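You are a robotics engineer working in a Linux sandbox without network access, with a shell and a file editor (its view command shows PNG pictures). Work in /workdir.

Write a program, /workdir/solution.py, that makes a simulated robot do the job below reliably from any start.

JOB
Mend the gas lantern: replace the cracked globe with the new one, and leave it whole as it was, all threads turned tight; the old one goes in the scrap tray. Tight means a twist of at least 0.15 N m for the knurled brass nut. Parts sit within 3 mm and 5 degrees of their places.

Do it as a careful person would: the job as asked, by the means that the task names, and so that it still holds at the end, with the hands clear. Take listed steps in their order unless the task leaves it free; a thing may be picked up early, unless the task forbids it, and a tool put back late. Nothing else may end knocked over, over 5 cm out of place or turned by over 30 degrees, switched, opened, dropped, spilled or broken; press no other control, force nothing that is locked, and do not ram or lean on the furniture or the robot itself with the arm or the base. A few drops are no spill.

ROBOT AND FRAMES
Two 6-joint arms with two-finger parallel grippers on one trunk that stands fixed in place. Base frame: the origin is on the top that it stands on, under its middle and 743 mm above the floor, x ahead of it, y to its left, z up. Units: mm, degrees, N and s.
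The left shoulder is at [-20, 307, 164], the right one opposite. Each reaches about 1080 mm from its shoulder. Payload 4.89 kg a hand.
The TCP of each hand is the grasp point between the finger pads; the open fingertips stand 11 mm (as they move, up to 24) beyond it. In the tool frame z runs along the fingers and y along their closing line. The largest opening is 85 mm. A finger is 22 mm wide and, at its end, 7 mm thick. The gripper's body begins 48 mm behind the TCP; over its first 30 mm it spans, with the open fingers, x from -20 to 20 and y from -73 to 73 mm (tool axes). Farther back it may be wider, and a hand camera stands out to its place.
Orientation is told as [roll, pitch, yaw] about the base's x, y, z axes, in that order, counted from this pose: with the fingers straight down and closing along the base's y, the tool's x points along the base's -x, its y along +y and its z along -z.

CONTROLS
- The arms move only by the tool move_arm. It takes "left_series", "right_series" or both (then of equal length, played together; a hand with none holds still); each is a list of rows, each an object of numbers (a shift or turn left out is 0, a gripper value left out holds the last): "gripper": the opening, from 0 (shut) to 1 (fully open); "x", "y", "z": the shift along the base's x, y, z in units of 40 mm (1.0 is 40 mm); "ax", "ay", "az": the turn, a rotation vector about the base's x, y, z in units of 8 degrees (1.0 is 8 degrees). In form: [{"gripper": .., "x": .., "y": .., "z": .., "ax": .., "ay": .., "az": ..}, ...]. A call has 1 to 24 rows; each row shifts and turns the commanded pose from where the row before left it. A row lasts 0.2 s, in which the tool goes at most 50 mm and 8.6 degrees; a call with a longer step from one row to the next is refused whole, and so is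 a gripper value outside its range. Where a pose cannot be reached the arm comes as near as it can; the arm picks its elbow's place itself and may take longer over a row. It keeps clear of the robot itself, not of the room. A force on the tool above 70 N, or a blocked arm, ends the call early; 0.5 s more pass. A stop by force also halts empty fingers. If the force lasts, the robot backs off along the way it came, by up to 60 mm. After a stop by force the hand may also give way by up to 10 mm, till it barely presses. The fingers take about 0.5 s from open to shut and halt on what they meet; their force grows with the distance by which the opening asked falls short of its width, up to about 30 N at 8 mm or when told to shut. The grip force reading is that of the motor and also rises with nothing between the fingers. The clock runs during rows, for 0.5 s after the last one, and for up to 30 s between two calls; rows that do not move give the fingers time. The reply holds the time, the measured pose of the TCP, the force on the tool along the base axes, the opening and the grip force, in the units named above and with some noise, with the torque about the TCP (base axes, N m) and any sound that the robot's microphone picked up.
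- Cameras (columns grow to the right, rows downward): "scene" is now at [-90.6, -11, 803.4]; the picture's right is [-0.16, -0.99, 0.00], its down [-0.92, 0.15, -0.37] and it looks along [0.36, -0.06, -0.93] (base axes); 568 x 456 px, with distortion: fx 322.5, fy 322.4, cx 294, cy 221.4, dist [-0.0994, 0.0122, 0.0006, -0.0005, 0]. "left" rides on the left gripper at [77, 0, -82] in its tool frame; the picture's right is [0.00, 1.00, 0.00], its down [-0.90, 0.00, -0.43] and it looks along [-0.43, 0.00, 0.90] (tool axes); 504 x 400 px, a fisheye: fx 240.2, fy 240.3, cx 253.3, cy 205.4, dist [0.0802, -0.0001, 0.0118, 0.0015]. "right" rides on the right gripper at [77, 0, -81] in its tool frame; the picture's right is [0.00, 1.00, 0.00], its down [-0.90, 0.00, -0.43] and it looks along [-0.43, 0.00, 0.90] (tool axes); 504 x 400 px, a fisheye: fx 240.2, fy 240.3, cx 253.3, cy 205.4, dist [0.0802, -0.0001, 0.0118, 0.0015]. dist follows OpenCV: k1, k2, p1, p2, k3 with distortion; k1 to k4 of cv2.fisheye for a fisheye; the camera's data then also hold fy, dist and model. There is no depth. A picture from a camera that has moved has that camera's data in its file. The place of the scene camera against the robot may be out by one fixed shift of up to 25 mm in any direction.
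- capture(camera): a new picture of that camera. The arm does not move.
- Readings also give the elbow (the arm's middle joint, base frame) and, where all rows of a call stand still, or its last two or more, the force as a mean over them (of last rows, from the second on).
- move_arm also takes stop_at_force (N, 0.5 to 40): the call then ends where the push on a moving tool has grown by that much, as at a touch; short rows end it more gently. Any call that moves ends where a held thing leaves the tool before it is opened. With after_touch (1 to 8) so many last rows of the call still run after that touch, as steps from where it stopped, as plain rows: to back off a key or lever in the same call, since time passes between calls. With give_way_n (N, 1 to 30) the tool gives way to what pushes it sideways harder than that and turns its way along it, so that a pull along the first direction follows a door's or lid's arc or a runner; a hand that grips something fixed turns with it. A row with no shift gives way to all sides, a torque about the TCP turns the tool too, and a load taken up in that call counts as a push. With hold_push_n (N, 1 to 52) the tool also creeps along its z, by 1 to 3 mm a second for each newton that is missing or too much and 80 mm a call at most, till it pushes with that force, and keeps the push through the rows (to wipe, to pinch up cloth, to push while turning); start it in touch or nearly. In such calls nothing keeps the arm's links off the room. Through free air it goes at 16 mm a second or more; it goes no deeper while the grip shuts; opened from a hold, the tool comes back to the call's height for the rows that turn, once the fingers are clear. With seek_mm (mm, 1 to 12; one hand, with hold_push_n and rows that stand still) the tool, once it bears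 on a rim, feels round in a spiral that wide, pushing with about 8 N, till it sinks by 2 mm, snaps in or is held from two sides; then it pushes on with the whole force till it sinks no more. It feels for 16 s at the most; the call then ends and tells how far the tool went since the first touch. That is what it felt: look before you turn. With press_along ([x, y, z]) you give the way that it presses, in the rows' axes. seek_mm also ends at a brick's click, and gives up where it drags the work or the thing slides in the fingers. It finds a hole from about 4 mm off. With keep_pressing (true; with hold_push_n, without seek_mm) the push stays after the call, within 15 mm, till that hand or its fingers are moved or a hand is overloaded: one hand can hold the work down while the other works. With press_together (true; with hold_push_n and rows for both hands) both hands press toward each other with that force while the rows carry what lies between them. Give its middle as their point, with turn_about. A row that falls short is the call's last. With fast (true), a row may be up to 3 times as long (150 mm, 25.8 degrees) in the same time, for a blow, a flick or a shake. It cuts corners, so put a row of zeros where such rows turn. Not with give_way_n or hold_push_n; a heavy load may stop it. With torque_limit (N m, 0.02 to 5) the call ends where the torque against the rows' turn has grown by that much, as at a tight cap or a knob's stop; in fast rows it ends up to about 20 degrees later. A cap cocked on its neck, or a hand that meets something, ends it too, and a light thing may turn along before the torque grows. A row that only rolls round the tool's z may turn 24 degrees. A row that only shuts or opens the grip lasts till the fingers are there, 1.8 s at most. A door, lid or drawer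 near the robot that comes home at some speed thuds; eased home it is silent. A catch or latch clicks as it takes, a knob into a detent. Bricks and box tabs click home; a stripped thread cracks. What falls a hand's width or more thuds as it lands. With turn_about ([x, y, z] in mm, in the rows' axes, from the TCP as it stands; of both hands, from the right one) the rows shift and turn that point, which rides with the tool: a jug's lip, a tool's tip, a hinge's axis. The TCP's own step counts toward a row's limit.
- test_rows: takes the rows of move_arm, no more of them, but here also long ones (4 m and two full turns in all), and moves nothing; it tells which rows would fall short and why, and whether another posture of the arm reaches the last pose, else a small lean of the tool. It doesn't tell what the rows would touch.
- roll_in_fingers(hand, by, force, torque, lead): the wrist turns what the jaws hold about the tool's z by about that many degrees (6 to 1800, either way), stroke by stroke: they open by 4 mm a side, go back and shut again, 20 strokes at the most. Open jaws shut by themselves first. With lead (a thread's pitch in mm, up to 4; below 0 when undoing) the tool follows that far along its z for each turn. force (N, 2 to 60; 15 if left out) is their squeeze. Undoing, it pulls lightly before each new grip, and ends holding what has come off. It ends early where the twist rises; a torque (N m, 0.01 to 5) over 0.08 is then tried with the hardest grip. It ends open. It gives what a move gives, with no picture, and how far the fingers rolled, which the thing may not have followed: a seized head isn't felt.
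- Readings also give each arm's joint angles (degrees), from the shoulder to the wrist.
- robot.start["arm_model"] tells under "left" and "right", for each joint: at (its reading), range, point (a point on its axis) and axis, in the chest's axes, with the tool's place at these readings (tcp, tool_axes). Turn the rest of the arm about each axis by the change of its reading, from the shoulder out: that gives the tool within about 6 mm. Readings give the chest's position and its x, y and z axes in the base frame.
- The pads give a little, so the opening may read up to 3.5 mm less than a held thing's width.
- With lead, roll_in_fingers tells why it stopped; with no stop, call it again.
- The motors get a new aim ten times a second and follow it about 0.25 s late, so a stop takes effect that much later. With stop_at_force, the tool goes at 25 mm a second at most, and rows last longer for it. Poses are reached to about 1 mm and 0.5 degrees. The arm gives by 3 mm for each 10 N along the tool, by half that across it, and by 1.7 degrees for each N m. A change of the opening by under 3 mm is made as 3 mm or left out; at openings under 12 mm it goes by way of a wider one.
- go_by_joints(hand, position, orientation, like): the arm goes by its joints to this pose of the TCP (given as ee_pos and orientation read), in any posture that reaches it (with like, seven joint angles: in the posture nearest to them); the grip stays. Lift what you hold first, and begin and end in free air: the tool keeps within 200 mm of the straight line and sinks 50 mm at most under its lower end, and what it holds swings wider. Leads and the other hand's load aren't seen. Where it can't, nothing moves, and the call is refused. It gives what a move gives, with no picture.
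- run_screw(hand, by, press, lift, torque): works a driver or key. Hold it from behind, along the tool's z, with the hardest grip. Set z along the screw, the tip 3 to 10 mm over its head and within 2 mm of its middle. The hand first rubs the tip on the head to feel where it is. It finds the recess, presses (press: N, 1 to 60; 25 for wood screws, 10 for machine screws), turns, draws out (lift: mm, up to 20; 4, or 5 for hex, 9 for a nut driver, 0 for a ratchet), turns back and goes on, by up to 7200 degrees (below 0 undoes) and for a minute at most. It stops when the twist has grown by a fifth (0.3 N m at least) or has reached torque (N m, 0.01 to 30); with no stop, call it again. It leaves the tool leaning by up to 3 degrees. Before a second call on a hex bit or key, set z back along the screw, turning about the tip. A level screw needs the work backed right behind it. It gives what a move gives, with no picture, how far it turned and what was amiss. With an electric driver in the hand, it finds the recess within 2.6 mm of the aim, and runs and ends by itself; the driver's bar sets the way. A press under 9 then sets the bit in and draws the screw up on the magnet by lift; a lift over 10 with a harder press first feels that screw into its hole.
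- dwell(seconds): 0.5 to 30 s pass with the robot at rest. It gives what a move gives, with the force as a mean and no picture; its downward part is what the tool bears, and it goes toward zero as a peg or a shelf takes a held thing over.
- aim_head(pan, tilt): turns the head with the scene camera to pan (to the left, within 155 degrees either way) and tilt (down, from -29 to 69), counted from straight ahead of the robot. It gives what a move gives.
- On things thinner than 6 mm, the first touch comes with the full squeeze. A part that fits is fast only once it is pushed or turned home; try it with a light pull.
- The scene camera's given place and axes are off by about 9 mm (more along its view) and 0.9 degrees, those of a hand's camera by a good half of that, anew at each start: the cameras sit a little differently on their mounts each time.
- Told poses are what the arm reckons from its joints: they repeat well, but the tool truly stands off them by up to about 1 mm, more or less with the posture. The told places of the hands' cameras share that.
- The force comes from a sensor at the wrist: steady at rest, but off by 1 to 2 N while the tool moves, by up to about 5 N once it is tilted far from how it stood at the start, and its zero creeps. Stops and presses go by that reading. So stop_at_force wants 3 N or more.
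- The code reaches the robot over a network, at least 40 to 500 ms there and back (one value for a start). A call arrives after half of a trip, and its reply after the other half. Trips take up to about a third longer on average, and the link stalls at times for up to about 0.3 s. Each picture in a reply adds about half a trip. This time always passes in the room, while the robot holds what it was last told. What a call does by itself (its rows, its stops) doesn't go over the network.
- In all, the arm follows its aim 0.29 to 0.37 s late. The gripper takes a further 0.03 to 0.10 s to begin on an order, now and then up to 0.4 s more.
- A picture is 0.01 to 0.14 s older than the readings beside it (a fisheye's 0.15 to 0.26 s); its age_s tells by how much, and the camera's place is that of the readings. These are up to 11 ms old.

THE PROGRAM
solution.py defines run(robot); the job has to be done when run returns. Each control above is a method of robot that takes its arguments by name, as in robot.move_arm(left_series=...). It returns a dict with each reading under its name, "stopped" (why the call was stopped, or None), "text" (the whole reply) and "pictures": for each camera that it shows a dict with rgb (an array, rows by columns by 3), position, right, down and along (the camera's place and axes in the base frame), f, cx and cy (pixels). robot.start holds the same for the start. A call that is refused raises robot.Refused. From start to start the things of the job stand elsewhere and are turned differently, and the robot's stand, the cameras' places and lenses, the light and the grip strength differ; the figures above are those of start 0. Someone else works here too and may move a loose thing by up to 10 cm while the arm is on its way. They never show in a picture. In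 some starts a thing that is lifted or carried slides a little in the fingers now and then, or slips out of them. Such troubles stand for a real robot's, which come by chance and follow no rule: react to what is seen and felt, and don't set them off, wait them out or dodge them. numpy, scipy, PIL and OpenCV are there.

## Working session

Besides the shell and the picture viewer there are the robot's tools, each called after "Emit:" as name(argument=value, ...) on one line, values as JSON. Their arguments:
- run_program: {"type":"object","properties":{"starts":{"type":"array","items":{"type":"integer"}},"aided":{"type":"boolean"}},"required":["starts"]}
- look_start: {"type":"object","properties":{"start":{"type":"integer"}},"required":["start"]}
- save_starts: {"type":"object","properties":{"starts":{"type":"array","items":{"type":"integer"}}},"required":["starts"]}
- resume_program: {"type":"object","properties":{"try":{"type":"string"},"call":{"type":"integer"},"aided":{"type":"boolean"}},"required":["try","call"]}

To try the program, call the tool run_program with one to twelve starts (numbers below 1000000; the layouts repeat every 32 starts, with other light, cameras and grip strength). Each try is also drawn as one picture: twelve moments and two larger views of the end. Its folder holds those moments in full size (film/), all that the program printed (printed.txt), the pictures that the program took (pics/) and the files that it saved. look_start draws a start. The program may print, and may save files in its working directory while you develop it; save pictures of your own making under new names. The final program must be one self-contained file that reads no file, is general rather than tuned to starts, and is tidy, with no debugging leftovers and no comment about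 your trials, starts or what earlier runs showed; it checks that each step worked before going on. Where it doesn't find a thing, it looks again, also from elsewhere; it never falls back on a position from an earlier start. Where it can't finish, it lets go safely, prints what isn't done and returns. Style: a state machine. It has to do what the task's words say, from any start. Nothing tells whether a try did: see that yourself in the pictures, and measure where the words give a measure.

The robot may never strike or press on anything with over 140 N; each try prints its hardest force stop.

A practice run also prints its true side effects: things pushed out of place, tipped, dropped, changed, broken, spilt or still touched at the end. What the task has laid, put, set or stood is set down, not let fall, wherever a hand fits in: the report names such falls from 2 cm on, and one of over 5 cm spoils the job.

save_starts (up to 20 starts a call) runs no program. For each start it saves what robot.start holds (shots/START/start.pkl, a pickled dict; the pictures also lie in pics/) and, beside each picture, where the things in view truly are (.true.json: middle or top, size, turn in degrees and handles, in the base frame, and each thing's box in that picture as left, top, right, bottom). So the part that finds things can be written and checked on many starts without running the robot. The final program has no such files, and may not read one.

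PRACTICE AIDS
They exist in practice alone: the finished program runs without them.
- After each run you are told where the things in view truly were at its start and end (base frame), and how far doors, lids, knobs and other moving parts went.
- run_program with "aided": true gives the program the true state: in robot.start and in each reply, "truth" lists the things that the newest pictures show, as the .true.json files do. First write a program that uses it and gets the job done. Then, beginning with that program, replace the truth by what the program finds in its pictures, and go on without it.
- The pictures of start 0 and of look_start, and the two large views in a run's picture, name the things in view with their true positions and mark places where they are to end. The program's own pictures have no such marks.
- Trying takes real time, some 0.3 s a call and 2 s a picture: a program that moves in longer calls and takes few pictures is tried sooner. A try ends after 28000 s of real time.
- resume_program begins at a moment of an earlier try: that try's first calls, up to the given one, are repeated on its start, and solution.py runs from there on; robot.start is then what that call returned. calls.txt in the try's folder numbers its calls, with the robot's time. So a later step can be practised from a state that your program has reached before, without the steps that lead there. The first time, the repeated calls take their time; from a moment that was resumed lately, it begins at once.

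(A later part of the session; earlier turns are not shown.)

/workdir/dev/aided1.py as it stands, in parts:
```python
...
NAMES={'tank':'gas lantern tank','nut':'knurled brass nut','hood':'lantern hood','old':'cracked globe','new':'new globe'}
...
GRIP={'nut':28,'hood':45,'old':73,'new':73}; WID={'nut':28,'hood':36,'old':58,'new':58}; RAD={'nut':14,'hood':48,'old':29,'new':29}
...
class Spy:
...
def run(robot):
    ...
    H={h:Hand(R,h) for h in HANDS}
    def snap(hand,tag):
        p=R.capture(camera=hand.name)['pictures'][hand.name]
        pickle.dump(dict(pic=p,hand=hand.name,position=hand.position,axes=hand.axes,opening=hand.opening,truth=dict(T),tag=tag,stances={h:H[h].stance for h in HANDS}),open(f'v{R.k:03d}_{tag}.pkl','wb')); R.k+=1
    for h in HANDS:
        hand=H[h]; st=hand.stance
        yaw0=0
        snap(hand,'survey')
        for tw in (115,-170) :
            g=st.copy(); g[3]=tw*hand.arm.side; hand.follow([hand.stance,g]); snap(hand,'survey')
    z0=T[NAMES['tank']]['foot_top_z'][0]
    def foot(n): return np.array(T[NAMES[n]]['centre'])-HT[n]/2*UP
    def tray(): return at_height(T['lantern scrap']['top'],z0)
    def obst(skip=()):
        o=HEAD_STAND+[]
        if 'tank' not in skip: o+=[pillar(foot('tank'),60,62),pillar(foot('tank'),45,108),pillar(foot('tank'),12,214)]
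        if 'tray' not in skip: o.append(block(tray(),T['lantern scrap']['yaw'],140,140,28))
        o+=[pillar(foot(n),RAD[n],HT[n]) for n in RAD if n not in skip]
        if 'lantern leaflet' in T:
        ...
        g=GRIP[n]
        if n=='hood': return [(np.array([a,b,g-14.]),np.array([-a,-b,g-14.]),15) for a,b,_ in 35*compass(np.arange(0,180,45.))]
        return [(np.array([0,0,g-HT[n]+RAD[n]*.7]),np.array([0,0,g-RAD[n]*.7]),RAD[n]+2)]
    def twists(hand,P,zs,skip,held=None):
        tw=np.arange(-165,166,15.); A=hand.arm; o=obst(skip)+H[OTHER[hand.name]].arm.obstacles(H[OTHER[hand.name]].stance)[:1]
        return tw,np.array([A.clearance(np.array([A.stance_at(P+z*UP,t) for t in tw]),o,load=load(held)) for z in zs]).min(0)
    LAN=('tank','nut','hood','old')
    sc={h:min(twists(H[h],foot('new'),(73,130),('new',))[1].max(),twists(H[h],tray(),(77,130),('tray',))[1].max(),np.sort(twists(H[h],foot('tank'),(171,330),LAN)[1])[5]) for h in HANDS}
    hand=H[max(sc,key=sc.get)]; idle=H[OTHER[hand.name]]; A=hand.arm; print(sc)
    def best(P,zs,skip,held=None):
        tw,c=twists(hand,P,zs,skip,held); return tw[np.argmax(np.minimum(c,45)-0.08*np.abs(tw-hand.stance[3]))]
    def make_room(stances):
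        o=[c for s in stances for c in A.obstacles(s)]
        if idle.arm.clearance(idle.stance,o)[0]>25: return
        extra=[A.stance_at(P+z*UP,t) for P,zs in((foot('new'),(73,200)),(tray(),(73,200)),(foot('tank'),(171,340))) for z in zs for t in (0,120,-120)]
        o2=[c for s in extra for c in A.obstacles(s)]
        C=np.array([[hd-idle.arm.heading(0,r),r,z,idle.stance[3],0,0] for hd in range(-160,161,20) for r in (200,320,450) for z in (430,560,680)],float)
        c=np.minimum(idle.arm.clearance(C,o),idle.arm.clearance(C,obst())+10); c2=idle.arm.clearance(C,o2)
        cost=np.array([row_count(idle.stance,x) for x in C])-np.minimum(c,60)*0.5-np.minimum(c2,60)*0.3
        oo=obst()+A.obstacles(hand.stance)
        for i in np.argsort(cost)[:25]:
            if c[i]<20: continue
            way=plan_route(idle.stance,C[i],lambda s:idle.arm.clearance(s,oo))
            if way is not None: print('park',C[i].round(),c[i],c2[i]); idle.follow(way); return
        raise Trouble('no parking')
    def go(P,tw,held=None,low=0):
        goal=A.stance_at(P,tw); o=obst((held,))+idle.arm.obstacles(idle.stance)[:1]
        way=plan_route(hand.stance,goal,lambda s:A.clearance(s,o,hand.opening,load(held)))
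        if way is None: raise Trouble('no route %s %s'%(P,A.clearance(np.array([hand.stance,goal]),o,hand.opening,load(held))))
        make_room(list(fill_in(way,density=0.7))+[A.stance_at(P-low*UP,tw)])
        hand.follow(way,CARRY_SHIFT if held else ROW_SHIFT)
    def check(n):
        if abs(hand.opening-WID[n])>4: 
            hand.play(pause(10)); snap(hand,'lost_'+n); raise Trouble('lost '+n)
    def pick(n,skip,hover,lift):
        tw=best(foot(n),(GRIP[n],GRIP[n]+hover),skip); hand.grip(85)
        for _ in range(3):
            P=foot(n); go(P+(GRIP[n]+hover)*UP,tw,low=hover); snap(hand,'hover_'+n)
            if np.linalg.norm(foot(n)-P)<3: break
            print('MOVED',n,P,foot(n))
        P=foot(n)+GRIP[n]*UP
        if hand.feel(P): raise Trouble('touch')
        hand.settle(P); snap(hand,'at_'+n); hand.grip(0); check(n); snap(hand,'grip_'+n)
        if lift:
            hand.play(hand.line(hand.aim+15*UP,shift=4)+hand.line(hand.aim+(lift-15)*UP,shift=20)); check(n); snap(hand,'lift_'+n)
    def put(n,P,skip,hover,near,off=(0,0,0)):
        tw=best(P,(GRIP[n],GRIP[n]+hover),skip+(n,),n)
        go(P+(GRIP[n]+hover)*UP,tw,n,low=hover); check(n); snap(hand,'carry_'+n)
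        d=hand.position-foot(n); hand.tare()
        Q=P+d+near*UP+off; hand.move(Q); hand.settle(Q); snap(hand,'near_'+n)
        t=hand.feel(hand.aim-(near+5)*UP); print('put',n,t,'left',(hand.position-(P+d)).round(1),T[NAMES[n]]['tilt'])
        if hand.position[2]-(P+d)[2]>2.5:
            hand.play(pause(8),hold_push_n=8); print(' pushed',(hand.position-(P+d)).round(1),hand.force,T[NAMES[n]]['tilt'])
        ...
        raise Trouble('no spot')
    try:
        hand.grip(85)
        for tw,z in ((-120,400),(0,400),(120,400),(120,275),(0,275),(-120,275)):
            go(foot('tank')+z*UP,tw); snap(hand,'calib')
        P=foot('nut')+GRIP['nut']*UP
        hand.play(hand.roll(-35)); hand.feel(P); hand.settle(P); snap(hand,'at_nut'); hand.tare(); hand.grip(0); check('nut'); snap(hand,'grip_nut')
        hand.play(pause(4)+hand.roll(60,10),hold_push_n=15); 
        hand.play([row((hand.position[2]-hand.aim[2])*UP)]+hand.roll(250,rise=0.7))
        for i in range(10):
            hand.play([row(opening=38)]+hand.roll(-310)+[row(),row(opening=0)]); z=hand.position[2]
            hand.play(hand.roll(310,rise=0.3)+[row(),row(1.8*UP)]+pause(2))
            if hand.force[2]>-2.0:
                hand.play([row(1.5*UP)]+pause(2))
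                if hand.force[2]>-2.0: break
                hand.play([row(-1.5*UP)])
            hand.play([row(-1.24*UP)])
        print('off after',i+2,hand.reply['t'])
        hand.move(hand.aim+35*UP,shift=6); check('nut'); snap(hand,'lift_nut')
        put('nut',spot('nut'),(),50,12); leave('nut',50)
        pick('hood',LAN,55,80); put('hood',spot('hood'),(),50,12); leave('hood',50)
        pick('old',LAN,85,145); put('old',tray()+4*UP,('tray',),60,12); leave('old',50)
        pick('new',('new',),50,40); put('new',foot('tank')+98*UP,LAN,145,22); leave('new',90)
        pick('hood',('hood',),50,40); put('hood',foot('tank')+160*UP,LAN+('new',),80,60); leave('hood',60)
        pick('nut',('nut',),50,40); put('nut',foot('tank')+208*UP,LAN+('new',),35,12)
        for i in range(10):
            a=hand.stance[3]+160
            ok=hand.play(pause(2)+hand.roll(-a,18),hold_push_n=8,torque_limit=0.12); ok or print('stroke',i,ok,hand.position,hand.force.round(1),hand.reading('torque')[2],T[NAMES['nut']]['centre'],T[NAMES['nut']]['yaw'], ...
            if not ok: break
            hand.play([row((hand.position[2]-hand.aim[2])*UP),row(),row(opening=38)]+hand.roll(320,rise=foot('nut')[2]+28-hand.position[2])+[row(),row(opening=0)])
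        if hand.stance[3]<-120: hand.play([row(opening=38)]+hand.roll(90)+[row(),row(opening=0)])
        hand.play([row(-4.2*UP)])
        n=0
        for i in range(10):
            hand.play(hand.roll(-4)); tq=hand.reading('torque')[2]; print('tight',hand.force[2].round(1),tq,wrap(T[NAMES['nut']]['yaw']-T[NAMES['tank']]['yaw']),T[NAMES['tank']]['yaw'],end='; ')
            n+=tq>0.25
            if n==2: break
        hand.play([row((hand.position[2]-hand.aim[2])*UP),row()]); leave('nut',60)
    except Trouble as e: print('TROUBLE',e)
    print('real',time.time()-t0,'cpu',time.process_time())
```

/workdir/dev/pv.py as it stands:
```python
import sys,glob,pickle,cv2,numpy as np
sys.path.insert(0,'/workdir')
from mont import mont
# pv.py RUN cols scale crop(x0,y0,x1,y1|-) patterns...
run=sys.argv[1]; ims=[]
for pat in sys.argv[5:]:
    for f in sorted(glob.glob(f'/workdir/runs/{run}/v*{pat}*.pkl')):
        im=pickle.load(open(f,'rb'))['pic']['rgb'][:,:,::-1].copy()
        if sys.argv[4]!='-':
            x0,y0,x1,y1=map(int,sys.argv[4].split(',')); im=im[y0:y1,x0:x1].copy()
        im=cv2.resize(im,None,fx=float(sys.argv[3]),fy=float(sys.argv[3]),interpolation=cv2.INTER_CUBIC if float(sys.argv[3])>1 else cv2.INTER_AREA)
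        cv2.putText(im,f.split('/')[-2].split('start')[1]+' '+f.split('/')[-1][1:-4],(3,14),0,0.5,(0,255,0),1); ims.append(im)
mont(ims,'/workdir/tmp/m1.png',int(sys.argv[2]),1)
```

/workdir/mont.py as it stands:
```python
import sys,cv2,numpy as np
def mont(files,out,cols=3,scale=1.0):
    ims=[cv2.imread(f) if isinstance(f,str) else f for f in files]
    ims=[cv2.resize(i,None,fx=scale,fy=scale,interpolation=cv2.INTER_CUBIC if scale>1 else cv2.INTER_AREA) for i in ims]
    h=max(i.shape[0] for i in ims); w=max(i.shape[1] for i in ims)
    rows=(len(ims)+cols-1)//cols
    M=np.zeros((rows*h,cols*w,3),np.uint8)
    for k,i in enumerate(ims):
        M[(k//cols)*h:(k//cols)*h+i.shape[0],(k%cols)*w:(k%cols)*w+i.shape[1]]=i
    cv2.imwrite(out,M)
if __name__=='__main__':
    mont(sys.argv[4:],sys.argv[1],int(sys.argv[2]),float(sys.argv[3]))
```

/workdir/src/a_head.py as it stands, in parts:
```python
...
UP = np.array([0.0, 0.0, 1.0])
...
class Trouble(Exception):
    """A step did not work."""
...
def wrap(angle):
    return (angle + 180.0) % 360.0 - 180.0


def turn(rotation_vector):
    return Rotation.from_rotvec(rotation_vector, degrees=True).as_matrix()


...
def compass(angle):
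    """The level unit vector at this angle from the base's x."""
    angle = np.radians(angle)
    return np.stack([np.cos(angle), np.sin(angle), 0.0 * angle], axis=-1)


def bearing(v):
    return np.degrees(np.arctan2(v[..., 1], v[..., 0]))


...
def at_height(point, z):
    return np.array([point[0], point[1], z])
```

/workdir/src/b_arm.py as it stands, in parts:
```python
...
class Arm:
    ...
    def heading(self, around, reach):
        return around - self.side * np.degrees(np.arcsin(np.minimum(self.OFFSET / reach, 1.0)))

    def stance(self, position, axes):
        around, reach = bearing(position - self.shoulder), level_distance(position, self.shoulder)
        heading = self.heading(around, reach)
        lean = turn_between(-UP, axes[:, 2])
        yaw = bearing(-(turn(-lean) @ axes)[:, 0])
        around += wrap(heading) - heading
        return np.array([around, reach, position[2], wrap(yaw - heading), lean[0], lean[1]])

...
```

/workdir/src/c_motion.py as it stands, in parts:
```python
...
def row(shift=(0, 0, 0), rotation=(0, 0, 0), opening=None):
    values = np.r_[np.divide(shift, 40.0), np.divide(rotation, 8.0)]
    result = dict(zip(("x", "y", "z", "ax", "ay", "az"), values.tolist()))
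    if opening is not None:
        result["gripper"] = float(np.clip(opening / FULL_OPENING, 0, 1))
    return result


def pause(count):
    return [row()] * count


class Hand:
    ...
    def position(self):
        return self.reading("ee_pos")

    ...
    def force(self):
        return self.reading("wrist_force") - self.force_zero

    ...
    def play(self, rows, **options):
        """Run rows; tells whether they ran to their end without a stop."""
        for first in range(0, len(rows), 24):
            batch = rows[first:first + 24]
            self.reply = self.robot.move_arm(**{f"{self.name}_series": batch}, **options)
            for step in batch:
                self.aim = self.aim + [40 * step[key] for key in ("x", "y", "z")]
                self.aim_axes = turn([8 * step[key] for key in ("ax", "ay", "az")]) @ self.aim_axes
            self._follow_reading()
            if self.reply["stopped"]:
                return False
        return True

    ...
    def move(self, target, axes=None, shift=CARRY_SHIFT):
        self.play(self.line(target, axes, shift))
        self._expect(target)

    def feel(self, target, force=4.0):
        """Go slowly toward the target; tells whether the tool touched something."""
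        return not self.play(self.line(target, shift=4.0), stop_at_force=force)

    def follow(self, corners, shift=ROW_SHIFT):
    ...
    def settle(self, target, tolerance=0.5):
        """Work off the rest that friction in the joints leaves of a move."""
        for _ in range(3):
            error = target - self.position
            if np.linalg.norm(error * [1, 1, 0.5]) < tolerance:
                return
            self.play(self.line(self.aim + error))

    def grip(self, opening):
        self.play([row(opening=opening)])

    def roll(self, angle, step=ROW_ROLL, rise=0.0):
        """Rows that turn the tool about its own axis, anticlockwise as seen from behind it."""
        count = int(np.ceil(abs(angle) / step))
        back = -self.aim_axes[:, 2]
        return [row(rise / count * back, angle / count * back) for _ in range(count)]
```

```bash
cd /workdir; sh() { sed -e 's/move_arm//; s/_series//; s/the force on the tool changed.*/TOUCH/' | cut -c1-${1:-230}; }; tail -7 runs/010_start3/calls.log | sh; echo; grep -E 'craglobe' runs/010_start6/calls.log | grep -v lantank | sh | tail -8; echo;  grep -E 'newglobe' runs/010_start7/calls.log | sh | sed -n 2,9p; echo; grep lantank runs/010_start20/calls.log | sh 200 | tail -n +2; python3 dev/pv.py 010_start3 4 0.8 - 04[5-9]_*nut 05?_*nut
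```

```text
155  left 270.8 [120.4, -120.5, 23.0] [0.0, 0.1, 80.7] [-1.2, 0.1, -0.3] [-0.01, -0.19, 0.02] 85.1 [] []
156  left 271.9 [120.4, -120.4, 23.0] [0.0, 0.1, 80.7] [-0.8, -0.2, -0.3] [0.02, -0.15, 0.01] 85.1 [] []
157  left 272.9 [119.5, -121.7, 23.0] [0.0, 0.1, 80.7] [-1.2, 0.1, -0.2] [-0.02, -0.19, 0.02] 85.1 [] []
158 capture camera=left None [] ['taken']
159  left 274.9 [119.5, -121.7, 23.0] [0.0, 0.1, 80.7] [-0.5, 0.0, -0.4] [0.0, -0.09, 0.02] 0.0 [] []
160  left 277.8 [119.5, -121.7, 23.0] [0.0, 0.1, 80.7] [-0.8, 0.3, -0.4] [-0.05, -0.14, 0.02] 0.0 [] []
161 capture camera=left None [] ['taken']

89  left 172.3 [178.8, -47.2, 168.3] [0.0, -0.1, 60.4] [0.3, 0.0, 0.3] [0.01, 0.07, 0.0] 56.3 [('craglobe', [180, -47, 130], -69.0, 0)] []
91  left 175.9 [179.2, -46.9, 313.8] [0.0, -0.1, 60.4] [0.3, 0.0, -0.8] [0.0, 0.07, -0.02] 56.3 [('craglobe', [180, -46, 269], -68.0, 0)] []
92 capture camera=left None [('craglobe', [180, -46, 268], -68.0, 0)] ['taken']
93  left 181.2 [30.0, -265.1, 134.2] [-0.1, -0.1, -51.0] [-0.4, 0.2, -0.5] [-0.03, -0.04, 0.0] 56.3 [('craglobe', [30, -267, 89], -180.0, 0)] []
95  left 183.0 [30.1, -263.1, 93.5] [-0.1, -0.1, -51.0] [0.1, 0.1, -0.5] [0.0, 0.02, 0.01] 56.3 [('craglobe', [31, -265, 43], -180.0, 0)] []
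97  left stop_at_force=4.0 185.1 [30.2, -263.4, 86.4] [-0.1, -0.1, -51.0] [0.4, -0.6, 0.0] [0.05, 0.06, -0.01] 56.3 [('craglobe', [31, -265, 36], -180.0, 0)] ["stopped in row 4 (left hand): TOUCH
98  left hold_push_n=8 187.6 [30.2, -263.5, 86.4] [-0.1, -0.2, -51.0] [-0.4, -1.6, 6.2] [0.12, 0.03, 0.0] 56.3 [('craglobe', [31, -266, 36], -180.0, 0)] []
99  left 189.2 [30.2, -263.5, 86.3] [0.0, -0.1, -51.0] [0.4, -0.3, -0.1] [0.05, 0.08, -0.01] 82.7 [('craglobe', [31, -265, 36], -180.0, 0)] []

112  right 229.9 [202.6, -180.2, 113.7] [0.1, 0.1, 15.7] [0.2, 0.3, -1.7] [-0.06, 0.04, -0.02] 57.8 [('newglobe', [203, -180, 76], -106.0, 0)] []
114  right 234.5 [341.6, -22.6, 312.3] [0.0, 0.1, 23.8] [-0.1, 0.1, -1.4] [-0.03, -0.02, 0.01] 56.2 [('newglobe', [341, -23, 273], -104.0, 1)] []
116  right 237.0 [342.1, -22.3, 190.1] [-0.1, 0.2, 23.8] [0.2, 0.4, -1.3] [-0.05, 0.04, 0.01] 56.2 [('newglobe', [342, -23, 151], -104.0, 1)] []
117  right 238.2 [343.2, -22.7, 190.9] [-0.1, 0.2, 23.8] [0.2, 0.7, -1.3] [-0.11, 0.03, 0.02] 56.2 [('newglobe', [343, -23, 152], -104.0, 1)] []
118  right 239.4 [342.1, -23.1, 190.1] [-0.1, 0.2, 23.8] [0.1, 0.6, -1.5] [-0.1, 0.03, 0.0] 56.2 [('newglobe', [342, -23, 151], -104.0, 1)] []
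119  right 240.6 [343.0, -22.8, 189.8] [-0.1, 0.2, 23.8] [-0.1, 0.7, -1.4] [-0.11, 0.0, -0.01] 56.2 [('newglobe', [343, -23, 151], -104.0, 1)] []
121  right stop_at_force=4.0 243.2 [342.8, -22.3, 174.8] [-0.1, 0.2, 23.8] [-0.4, 0.1, 0.1] [-0.08, -0.02, 0.02] 56.2 [('newglobe', [342, -23, 129], -105.0, 0)] ["stopped in row 6 (right hand): TOUCH
123  right 247.6 [342.7, -22.5, 174.7] [0.0, 0.0, 23.8] [0.0, 0.1, -0.3] [-0.03, 0.0, 0.02] 82.8 [('newglobe', [342, -23, 128], -105.0, 0)] []

32  left 51.1 [273.6, -24.0, 225.4] [0.1, -0.2, 106.3] [-0.6, 1.8, -3.4] [-0.05, 0.05, 0.02] 28.1 [('lantank', [273, -24, 104], 96.0, 0), ('lanhood', [274, -24, 178], 96.0, 0), ('branut', [274, -24, 2
35  left 61.4 [274.3, -24.7, 226.3] [-0.1, 0.0, 106.5] [1.8, 0.7, -2.2] [-0.06, -0.16, 0.02] 27.5 [('lantank', [275, -24, 105], 103.0, 0), ('lanhood', [274, -23, 179], 103.0, 0), ('branut', [274, -24,
38  left 71.7 [273.5, -24.4, 226.4] [0.3, -0.1, 106.4] [-1.6, 1.0, -2.7] [-0.05, 0.24, -0.03] 27.5 [('lantank', [273, -25, 105], 110.0, 0), ('lanhood', [274, -26, 178], 110.0, 0), ('branut', [274, -26
40  left 77.6 [273.5, -24.8, 226.3] [-0.1, 0.2, 156.4] [-0.4, -1.6, 0.7] [-0.12, 0.06, -0.01] 28.1 [('lantank', [273, -25, 104], 110.0, 0), ('lanhood', [273, -25, 178], 110.0, 0), ('branut', [273, -25
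41  left 82.0 [274.2, -24.7, 226.9] [-0.1, 0.2, 106.3] [-0.2, -1.4, -3.0] [-0.05, -0.08, 0.0] 28.1 [('lantank', [274, -25, 104], 111.0, 0), ('lanhood', [274, -25, 178], 111.0, 0), ('branut', [274, -25
47  left 102.6 [274.2, -24.1, 228.3] [-0.1, -0.2, 106.2] [0.4, 0.6, -3.1] [-0.1, 0.03, 0.01] 27.5 [('lantank', [274, -24, 104], 112.0, 0), ('lanhood', [274, -25, 178], 112.0, 0), ('branut', [274, -24,
172  left hold_push_n=8 torque_limit=0.12 331.0 [274.3, -24.0, 225.9] [0.0, -0.1, -19.4] [-0.1, 1.0, 0.2] [-0.1, 0.07, -0.15] 27.2 [('lantank', [274, -24, 104], 123.0, 0), ('newglobe', [275, -23, 130]
173  left 331.9 [274.6, -24.1, 225.9] [0.0, -0.1, -18.9] [-1.4, 2.1, 6.9] [-0.03, 0.12, -0.01] 27.2 [('lantank', [275, -24, 104], 123.0, 0), ('newglobe', [275, -24, 130], 76.0, 0), ('branut', [275, -2
174  left 332.9 [275.1, -24.5, 225.7] [-0.1, -0.2, -22.2] [-0.9, 1.3, 6.8] [-0.17, 0.01, 0.31] 27.2 [('lantank', [275, -25, 104], 121.0, 0), ('newglobe', [275, -24, 130], 74.0, 0), ('lanhood', [275, -
175  left 333.9 [275.5, -24.8, 225.6] [-0.1, -0.3, -26.3] [-0.5, 1.6, 6.7] [-0.16, 0.04, 0.32] 27.2 [('lantank', [275, -25, 104], 118.0, 0), ('newglobe', [276, -24, 130], 71.0, 0), ('lanhood', [276, -
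```

View /workdir/tmp/m1.png

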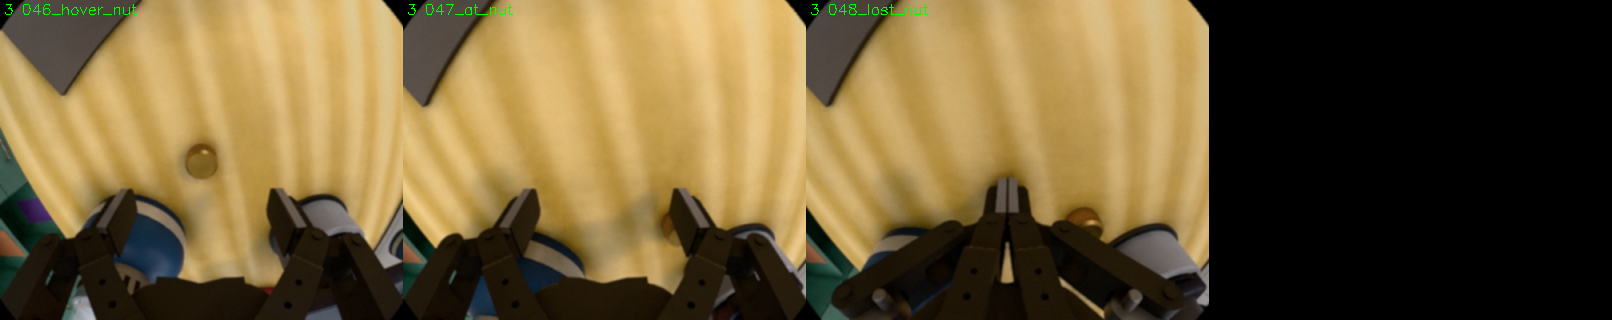

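```bash
cd /workdir
python3 dev/pv.py '010_start[236]*' 6 0.62 - survey
```

```text
(no output)
```

View /workdir/tmp/m1.png

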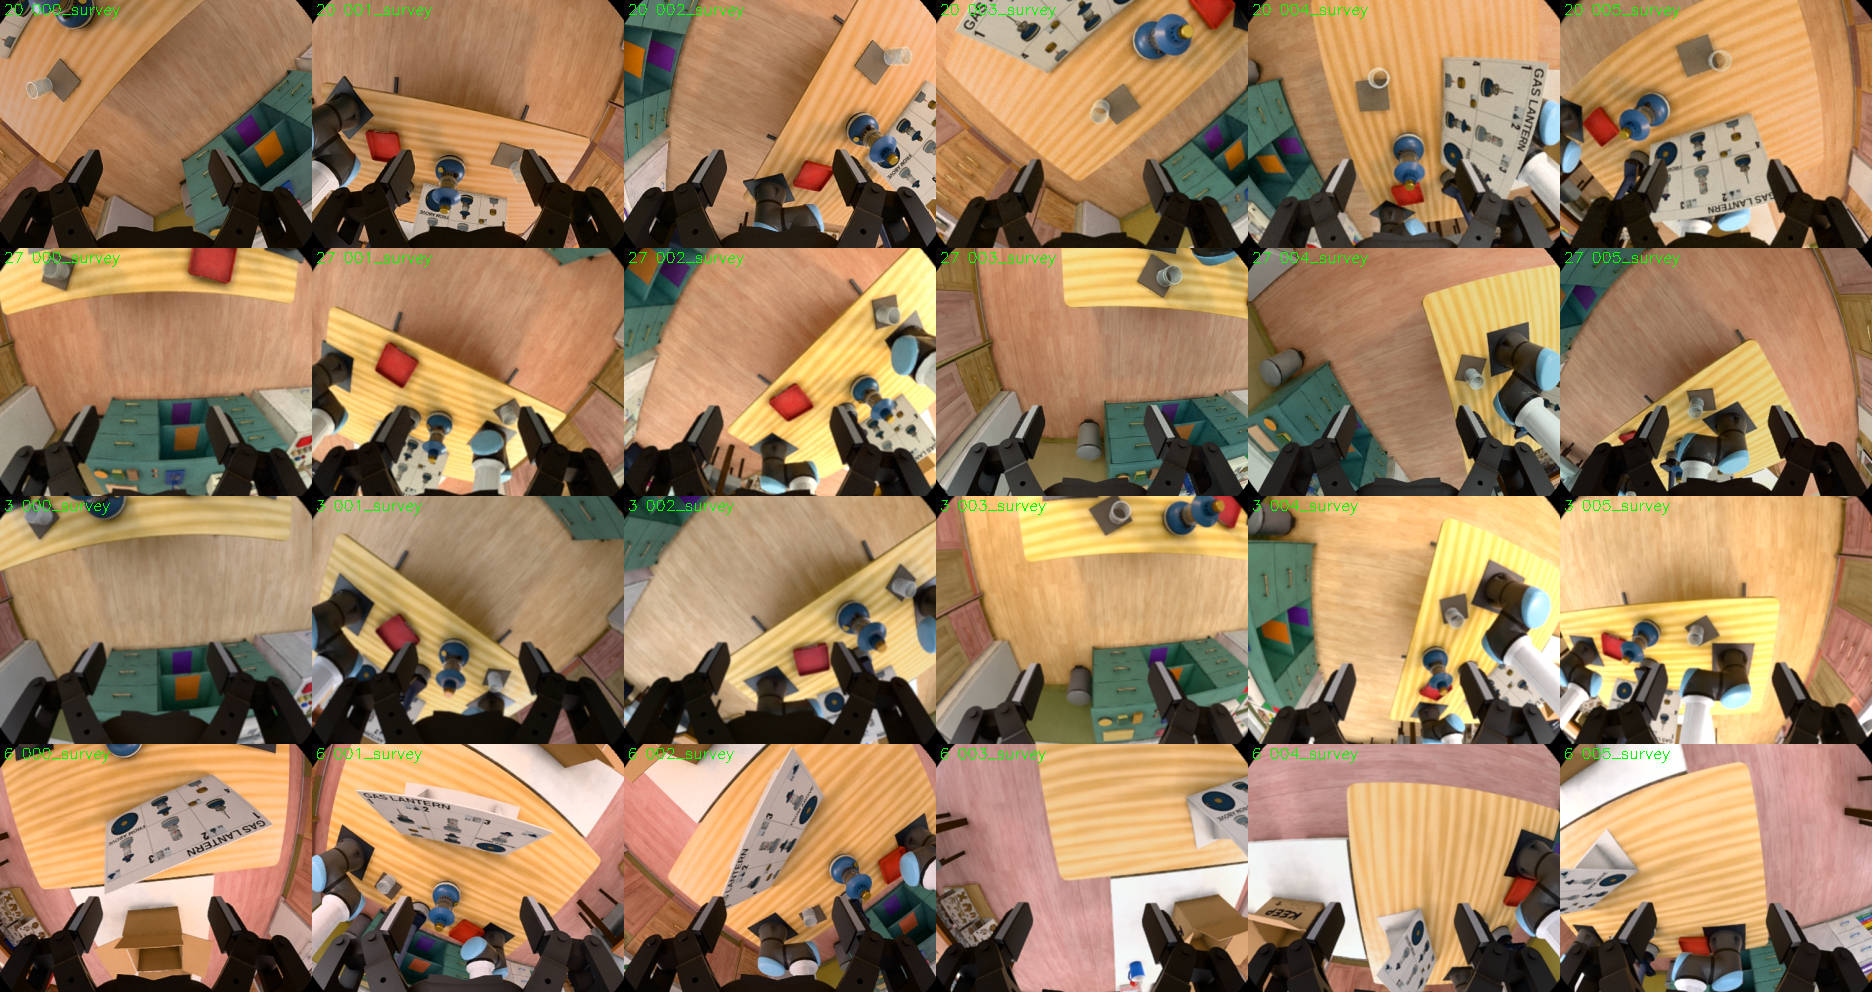

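```bash
cd /workdir; python3 - <<'E'
s=open('dev/aided1.py').read()
a=s.index("        for tw in (115,-170) :"); b=s.index("    z0=T[NAMES")
s=s[:a]+'''        g=st.copy(); face=bearing(-hand.aim); g[3]=np.clip(wrap(face-hand.arm.heading(st[0],st[1])),-165,165); hand.follow([st,g]); snap(hand,'survey')
        tilt=turn(25*compass(face-90)); ax=tilt@hand.aim_axes
        hand.follow([hand.stance,hand.arm.stance(hand.aim+242*(ax[:,2]+UP),ax)]); snap(hand,'survey'); hand.follow([hand.stance,g])
'''+s[b:]
s=s.replace('''        for _ in range(3):
            P=foot(n); go(P+(GRIP[n]+hover)*UP,tw,low=hover); snap(hand,'hover_'+n)
            if np.linalg.norm(foot(n)-P)<3: break
            print('MOVED',n,P,foot(n))
        P=foot(n)+GRIP[n]*UP
        if hand.feel(P): raise Trouble('touch')
        hand.settle(P); snap(hand,'at_'+n); hand.grip(0)''','''        for _ in range(3):
            tw=best(foot(n),(GRIP[n],GRIP[n]+hover),skip)
            F=foot(n); go(F+(GRIP[n]+hover)*UP,tw,low=hover); snap(hand,'hover_'+n)
            if np.linalg.norm(foot(n)-F)<3:
                P=foot(n)+GRIP[n]*UP
                if hand.feel(P): print('touch')
                hand.settle(P); snap(hand,'at_'+n)
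                if np.linalg.norm(foot(n)-F)<3: break
                hand.move(hand.aim+hover*UP); snap(hand,'moved_'+n)
            print('MOVED',n,F,foot(n))
        hand.grip(0)''')
a=s.index("        hand.play([row((hand.position[2]-hand.aim[2])*UP)]+hand.roll(250"); b=s.index("        print('off after'")
s=s[:a]+'''        hand.play(hand.roll(250),hold_push_n=7)
        for i in range(10):
            hand.play([row((foot('nut')[2]+28-hand.aim[2])*UP,opening=38)]+hand.roll(-310)+[row(),row(opening=0)])
            hand.play([row(-2*UP)]+hand.roll(310,rise=0.86)+[row(),row(3.2*UP)]+pause(2))
            if hand.force[2]>-2.0:
                hand.play([row(1.5*UP)]+pause(2))
                if hand.force[2]>-2.0: break
                hand.play([row(-1.5*UP)])
            hand.play([row(-1.2*UP)])
'''+s[b:]
s=s.replace("hand.play(pause(10)); snap(hand,'lost_'+n); raise","hand.play(pause(10)); snap(hand,'lost_'+n); hand.grip(85); hand.move(at_height(hand.aim,330)); snap(hand,'lost_'+n); print(T[NAMES[n]]); raise")
s=s.replace("print('put',n,t,","(t and abs(hand.position[2]-(P+d)[2])<2) or print('put',n,t,").replace("print('park',C[i].round(),c[i],c2[i]); ","").replace("; print(sc)","")
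s=s.replace("hand.roll(-a,18)","hand.roll(-a,22 if foot('nut')[2]>z0+203.5 else 9)").replace("ok or print('stroke'","True or print('stroke'").replace("print('tight',hand.force[2].round(1),tq,wrap(T[NAMES['nut']]['yaw']-T[NAMES['tank']]['yaw']),T[NAMES['tank']]['yaw'],end='; ')","print(tq,wrap(T[NAMES['nut']]['yaw']-T[NAMES['tank']]['yaw']),end='; ')")
s=s.replace("print('real',time.time()-t0,'cpu',time.process_time())","")
open('dev/aided1.py','w').write(s)
E
cat src/a_head.py src/b_arm.py src/c_motion.py dev/aided1.py > solution.py
```

```text
(no output)
```

Emit:
run_program(starts=[0,1,2,5,8,9,10,12,13,14,15,16], aided=true)

```text
start 0: the program ran to its end; ended at 408 s after 182 calls; force stops 0; side effects: none; picture: runs/011_start0/film.png
truly, at the start (base frame, mm): gas lantern tank middle [156.0, -101.0, 104.0], turned 116.0 degrees; new globe middle [188.0, -352.0, 38.0], turned -80.0 degrees; lantern hood middle [156.0, -101.0, 178.0], turned 116.0 degrees; knurled brass nut middle [156.0, -101.0, 208.0], turned 116.0 degrees; cracked globe middle [156.0, -101.0, 130.0], turned 116.0 degrees; lantern scrap top [171.0, 141.0, 1.0], turned 71.0 degrees
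truly, at the end (base frame, mm): gas lantern tank middle [156.0, -101.0, 104.0], turned 116.0 degrees; new globe middle [156.0, -101.0, 130.0], turned -74.0 degrees; lantern hood middle [157.0, -101.0, 177.0], turned 106.0 degrees; knurled brass nut middle [156.0, -101.0, 207.0], turned 7.0 degrees; cracked globe middle [172.0, 140.0, 36.0], turned 142.0 degrees; lantern scrap top [171.0, 141.0, 1.0], turned 71.0 degrees; spare globe board middle [189.0, -309.0, 0.0], turned 91.0 degrees; scrap tray middle [171.0, 141.0, 11.0], turned 71.0 degrees; lantern leaflet middle [-201.0, -227.0, 129.0], turned 111.0 degrees
off after 8 123.6
put hood True left [ 0.2 -0.6  4.7] 0
 pushed [ 0.4 -0.7  3.8] [-0.2  2.9  8.1] 1
0.28 -108.0; 0.32 -109.0;

start 1: the program ran to its end; ended at 160 s after 89 calls; force stops 0; side effects: lantern old is still touched; picture: runs/011_start1/film.png
truly, at the start (base frame, mm): gas lantern tank middle [151.0, -11.0, 106.0], turned 156.0 degrees; new globe middle [267.0, -309.0, 40.0], turned 149.0 degrees; lantern hood middle [151.0, -11.0, 180.0], turned 156.0 degrees; knurled brass nut middle [151.0, -11.0, 210.0], turned 156.0 degrees; cracked globe middle [151.0, -11.0, 132.0], turned 156.0 degrees; lantern scrap top [174.0, 209.0, 3.0], turned 92.0 degrees
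truly, at the end (base frame, mm): gas lantern tank middle [151.0, -12.0, 106.0], turned 158.0 degrees; new globe middle [267.0, -309.0, 40.0], turned 149.0 degrees; lantern hood middle [100.0, -161.0, 20.0], turned 149.0 degrees; knurled brass nut middle [241.0, -100.0, 8.0], turned 111.0 degrees; cracked globe middle [150.0, -12.0, 277.0], turned 157.0 degrees; lantern scrap top [174.0, 209.0, 3.0], turned 92.0 degrees; scrap tray middle [174.0, 209.0, 13.0], turned 92.0 degrees
off after 7 108.3
TROUBLE no route [174. 209. 136.] [ 6.54036991 -6.90741802]

start 2: the program ran to its end; ended at 369 s after 192 calls; force stops 0; side effects: none; picture: runs/011_start2/film.png
truly, at the start (base frame, mm): gas lantern tank middle [151.0, -64.0, 107.0], turned 50.0 degrees; new globe middle [240.0, -304.0, 39.0], turned -15.0 degrees; lantern hood middle [151.0, -64.0, 180.0], turned 50.0 degrees; knurled brass nut middle [151.0, -64.0, 210.0], turned 50.0 degrees; cracked globe middle [151.0, -64.0, 132.0], turned 50.0 degrees; lantern scrap top [173.0, 253.0, 3.0], turned 109.0 degrees
truly, at the end (base frame, mm): gas lantern tank middle [151.0, -64.0, 107.0], turned 52.0 degrees; new globe middle [150.0, -65.0, 132.0], turned 46.0 degrees; lantern hood middle [151.0, -64.0, 180.0], turned 97.0 degrees; knurled brass nut middle [151.0, -64.0, 210.0], turned -133.0 degrees; cracked globe middle [173.0, 254.0, 38.0], turned 65.0 degrees; lantern scrap top [173.0, 253.0, 3.0], turned 109.0 degrees; spare globe board middle [185.0, -267.0, 2.0], turned 99.0 degrees; scrap tray middle [173.0, 253.0, 13.0], turned 109.0 degrees; lantern leaflet middle [-247.0, -97.0, 132.0], turned 78.0 degrees
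off after 7 114.3
put new True left [0.6 0.2 3.3] 7
 pushed [0.  0.9 1.2] [-1.3 -1.4  8.7] 4
0.15 178.0; 0.13 178.0; 0.09 178.0; 0.11 178.0; 0.26 176.0; 0.27 175.0;

start 5: the program ran to its end; ended at 161 s after 91 calls; force stops 0; side effects: lantern old is still touched; picture: runs/011_start5/film.png
truly, at the start (base frame, mm): gas lantern tank middle [190.0, 44.0, 104.0], turned 106.0 degrees; new globe middle [199.0, -315.0, 38.0], turned -78.0 degrees; lantern hood middle [190.0, 44.0, 178.0], turned 106.0 degrees; knurled brass nut middle [190.0, 44.0, 208.0], turned 106.0 degrees; cracked globe middle [190.0, 44.0, 130.0], turned 106.0 degrees; lantern scrap top [134.0, 259.0, 1.0], turned 108.0 degrees
truly, at the end (base frame, mm): gas lantern tank middle [190.0, 43.0, 104.0], turned 108.0 degrees; new globe middle [199.0, -315.0, 38.0], turned -78.0 degrees; lantern hood middle [120.0, -140.0, 18.0], turned 89.0 degrees; knurled brass nut middle [220.0, -100.0, 6.0], turned 97.0 degrees; cracked globe middle [133.0, 260.0, 121.0], turned 143.0 degrees; lantern scrap top [134.0, 259.0, 1.0], turned 108.0 degrees; scrap tray middle [134.0, 259.0, 11.0], turned 108.0 degrees
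off after 7 106.6
TROUBLE the left hand did not get where it was sent

start 8: the program ran to its end; ended at 334 s after 179 calls; force stops 0; side effects: none; picture: runs/011_start8/film.png
truly, at the start (base frame, mm): gas lantern tank middle [111.0, -108.0, 101.0], turned 4.0 degrees; new globe middle [162.0, -306.0, 35.0], turned 142.0 degrees; lantern hood middle [111.0, -108.0, 175.0], turned 4.0 degrees; knurled brass nut middle [111.0, -108.0, 205.0], turned 4.0 degrees; cracked globe middle [111.0, -108.0, 127.0], turned 4.0 degrees; lantern scrap top [169.0, 124.0, -2.0], turned 79.0 degrees
truly, at the end (base frame, mm): gas lantern tank middle [112.0, -108.0, 101.0], turned 6.0 degrees; new globe middle [112.0, -108.0, 127.0], turned 146.0 degrees; lantern hood middle [112.0, -109.0, 175.0], turned -6.0 degrees; knurled brass nut middle [112.0, -108.0, 205.0], turned 45.0 degrees; cracked globe middle [170.0, 124.0, 33.0], turned 30.0 degrees; lantern scrap top [170.0, 124.0, -2.0], turned 79.0 degrees; scrap tray middle [170.0, 124.0, 8.0], turned 79.0 degrees; lantern leaflet middle [-247.0, -126.0, 127.0], turned 65.0 degrees; spare globe board middle [185.0, -348.0, -3.0], turned 95.0 degrees
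off after 8 119.3
0.31 40.0; 0.35 39.0;

start 9: the program ran to its end; ended at 231 s after 120 calls; force stops 0; side effects: none; picture: runs/011_start9/film.png
truly, at the start (base frame, mm): gas lantern tank middle [236.0, -138.0, 99.0], turned 97.0 degrees; new globe middle [157.0, -331.0, 33.0], turned -7.0 degrees; lantern hood middle [236.0, -138.0, 173.0], turned 97.0 degrees; knurled brass nut middle [236.0, -138.0, 203.0], turned 97.0 degrees; cracked globe middle [236.0, -138.0, 125.0], turned 97.0 degrees; lantern scrap top [228.0, 136.0, -4.0], turned 64.0 degrees
truly, at the end (base frame, mm): gas lantern tank middle [236.0, -138.0, 99.0], turned 99.0 degrees; new globe middle [157.0, -331.0, 33.0], turned -7.0 degrees; lantern hood middle [80.0, -140.0, 13.0], turned 61.0 degrees; knurled brass nut middle [220.0, -20.0, 1.0], turned -131.0 degrees; cracked globe middle [229.0, 136.0, 31.0], turned 129.0 degrees; lantern scrap top [228.0, 136.0, -4.0], turned 64.0 degrees; spare globe board middle [196.0, -296.0, -5.0], turned 99.0 degrees
off after 8 124.4
{'name': 'new globe', 'centre': [157.0, -331.0, 33.0], 'size': [58.0, 57.0, 70.0], 'yaw': -7.0, 'tilt': 0, 'foot_top_z': [-2.0, 68.0]}
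TROUBLE lost new

start 10: the program ran to its end; ended at 331 s after 181 calls; force stops 0; side effects: none; picture: runs/011_start10/film.png
truly, at the start (base frame, mm): gas lantern tank middle [240.0, -92.0, 104.0], turned 85.0 degrees; new globe middle [179.0, -250.0, 38.0], turned 135.0 degrees; lantern hood middle [240.0, -92.0, 178.0], turned 85.0 degrees; knurled brass nut middle [240.0, -92.0, 208.0], turned 85.0 degrees; cracked globe middle [240.0, -92.0, 130.0], turned 85.0 degrees; lantern scrap top [162.0, 257.0, 1.0], turned 88.0 degrees
truly, at the end (base frame, mm): gas lantern tank middle [241.0, -91.0, 104.0], turned 85.0 degrees; new globe middle [241.0, -91.0, 130.0], turned 160.0 degrees; lantern hood middle [241.0, -92.0, 178.0], turned 86.0 degrees; knurled brass nut middle [241.0, -91.0, 208.0], turned 117.0 degrees; cracked globe middle [162.0, 257.0, 36.0], turned 115.0 degrees; lantern scrap top [162.0, 257.0, 1.0], turned 88.0 degrees; spare globe board middle [135.0, -244.0, 0.0], turned 45.0 degrees
off after 8 112.2
put nut True left [0.3 0.4 4.8] 1
 pushed [-0.2  0.3  0.6] [-0.7 -1.4  8.8] 0
0.3 34.0; 0.26 32.0;

start 12: the program ran to its end; ended at 172 s after 97 calls; force stops 0; side effects: none; picture: runs/011_start12/film.png
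truly, at the start (base frame, mm): gas lantern tank middle [162.0, 39.0, 100.0], turned 89.0 degrees; new globe middle [247.0, -243.0, 33.0], turned 47.0 degrees; lantern hood middle [162.0, 39.0, 174.0], turned 89.0 degrees; knurled brass nut middle [162.0, 39.0, 204.0], turned 89.0 degrees; cracked globe middle [162.0, 39.0, 126.0], turned 89.0 degrees; lantern scrap top [183.0, 217.0, -3.0], turned 58.0 degrees
truly, at the end (base frame, mm): gas lantern tank middle [162.0, 39.0, 100.0], turned 90.0 degrees; new globe middle [247.0, -243.0, 33.0], turned 47.0 degrees; lantern hood middle [80.0, -160.0, 14.0], turned 80.0 degrees; knurled brass nut middle [160.0, -80.0, 2.0], turned -1.0 degrees; cracked globe middle [161.0, 38.0, 126.0], turned 91.0 degrees; lantern scrap top [183.0, 217.0, -3.0], turned 58.0 degrees; scrap tray middle [183.0, 217.0, 7.0], turned 58.0 degrees; spare globe board middle [181.0, -237.0, -4.0], turned 99.0 degrees
off after 7 107.9
{'name': 'cracked globe', 'centre': [161.0, 38.0, 126.0], 'size': [58.0, 57.0, 70.0], 'yaw': 91.0, 'tilt': 0, 'foot_top_z': [91.0, 161.0]}
TROUBLE lost old

start 13: the program ran to its end; ended at 14 s after 14 calls; force stops 0; side effects: none; picture: runs/011_start13/film.png
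truly, at the start (base frame, mm): gas lantern tank middle [193.0, -82.0, 103.0], turned 70.0 degrees; new globe middle [157.0, -292.0, 35.0], turned -145.0 degrees; lantern hood middle [193.0, -82.0, 177.0], turned 70.0 degrees; knurled brass nut middle [193.0, -82.0, 207.0], turned 70.0 degrees; cracked globe middle [193.0, -82.0, 129.0], turned 70.0 degrees; lantern scrap top [270.0, 262.0, 0.0], turned 95.0 degrees
truly, at the end (base frame, mm): gas lantern tank middle [193.0, -82.0, 103.0], turned 70.0 degrees; new globe middle [157.0, -292.0, 35.0], turned -145.0 degrees; lantern hood middle [193.0, -82.0, 177.0], turned 70.0 degrees; knurled brass nut middle [193.0, -82.0, 207.0], turned 70.0 degrees; cracked globe middle [193.0, -82.0, 129.0], turned 70.0 degrees; lantern scrap top [270.0, 262.0, 0.0], turned 95.0 degrees
TROUBLE the left hand did not get where it was sent

start 14: the program ran to its end; ended at 160 s after 97 calls; force stops 0; side effects: lantern old is still touched; picture: runs/011_start14/film.png
truly, at the start (base frame, mm): gas lantern tank middle [170.0, 39.0, 106.0], turned 151.0 degrees; new globe middle [226.0, -322.0, 40.0], turned -5.0 degrees; lantern hood middle [170.0, 39.0, 180.0], turned 151.0 degrees; knurled brass nut middle [170.0, 39.0, 210.0], turned 151.0 degrees; cracked globe middle [170.0, 39.0, 132.0], turned 151.0 degrees; lantern scrap top [171.0, 262.0, 3.0], turned 118.0 degrees
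truly, at the end (base frame, mm): gas lantern tank middle [170.0, 39.0, 106.0], turned 152.0 degrees; new globe middle [226.0, -322.0, 40.0], turned -5.0 degrees; lantern hood middle [180.0, -120.0, 20.0], turned 167.0 degrees; knurled brass nut middle [79.0, 119.0, 8.0], turned -15.0 degrees; cracked globe middle [170.0, 263.0, 75.0], turned -17.0 degrees; lantern scrap top [171.0, 262.0, 3.0], turned 118.0 degrees; scrap tray middle [171.0, 262.0, 13.0], turned 118.0 degrees; lantern leaflet middle [-175.0, -21.0, 132.0], turned 100.0 degrees
off after 7 99.0
TROUBLE the left hand did not get where it was sent

start 15: the program ran to its end; ended at 321 s after 179 calls; force stops 0; side effects: none; picture: runs/011_start15/film.png
truly, at the start (base frame, mm): gas lantern tank middle [220.0, -19.0, 97.0], turned 69.0 degrees; new globe middle [205.0, -304.0, 31.0], turned 57.0 degrees; lantern hood middle [220.0, -19.0, 171.0], turned 69.0 degrees; knurled brass nut middle [220.0, -19.0, 201.0], turned 69.0 degrees; cracked globe middle [220.0, -19.0, 123.0], turned 69.0 degrees; lantern scrap top [219.0, 208.0, -6.0], turned 110.0 degrees
truly, at the end (base frame, mm): gas lantern tank middle [220.0, -19.0, 97.0], turned 69.0 degrees; new globe middle [221.0, -19.0, 123.0], turned 71.0 degrees; lantern hood middle [221.0, -19.0, 171.0], turned 9.0 degrees; knurled brass nut middle [220.0, -19.0, 201.0], turned 21.0 degrees; cracked globe middle [219.0, 208.0, 29.0], turned 100.0 degrees; lantern scrap top [219.0, 208.0, -6.0], turned 110.0 degrees; scrap tray middle [219.0, 208.0, 4.0], turned 110.0 degrees; spare globe board middle [187.0, -294.0, -7.0], turned 110.0 degrees
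off after 7 99.1
0.27 -43.0; 0.34 -47.0;

start 16: the program ran to its end; ended at 219 s after 130 calls; force stops 0; side effects: none; picture: runs/011_start16/film.png
truly, at the start (base frame, mm): gas lantern tank middle [157.0, -25.0, 101.0], turned 41.0 degrees; new globe middle [166.0, -235.0, 35.0], turned -1.0 degrees; lantern hood middle [157.0, -25.0, 175.0], turned 41.0 degrees; knurled brass nut middle [157.0, -25.0, 205.0], turned 41.0 degrees; cracked globe middle [157.0, -25.0, 127.0], turned 41.0 degrees; lantern scrap top [203.0, 270.0, -2.0], turned 103.0 degrees
truly, at the end (base frame, mm): gas lantern tank middle [156.0, -25.0, 101.0], turned 42.0 degrees; new globe middle [156.0, -24.0, 127.0], turned 35.0 degrees; lantern hood middle [25.0, 131.0, 15.0], turned 104.0 degrees; knurled brass nut middle [80.0, -120.0, 3.0], turned -77.0 degrees; cracked globe middle [203.0, 270.0, 33.0], turned 52.0 degrees; lantern scrap top [203.0, 270.0, -2.0], turned 103.0 degrees; scrap tray middle [203.0, 270.0, 8.0], turned 103.0 degrees; lantern leaflet middle [-206.0, 117.0, 126.0], turned 100.0 degrees; spare globe board middle [186.0, -292.0, -3.0], turned 83.0 degrees
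off after 7 110.5
MOVED hood [ 80. 121.  -6.] [ 25. 131.  -6.]
TROUBLE no route [ 25. 131.  89.] [36.        -4.0653604]
```

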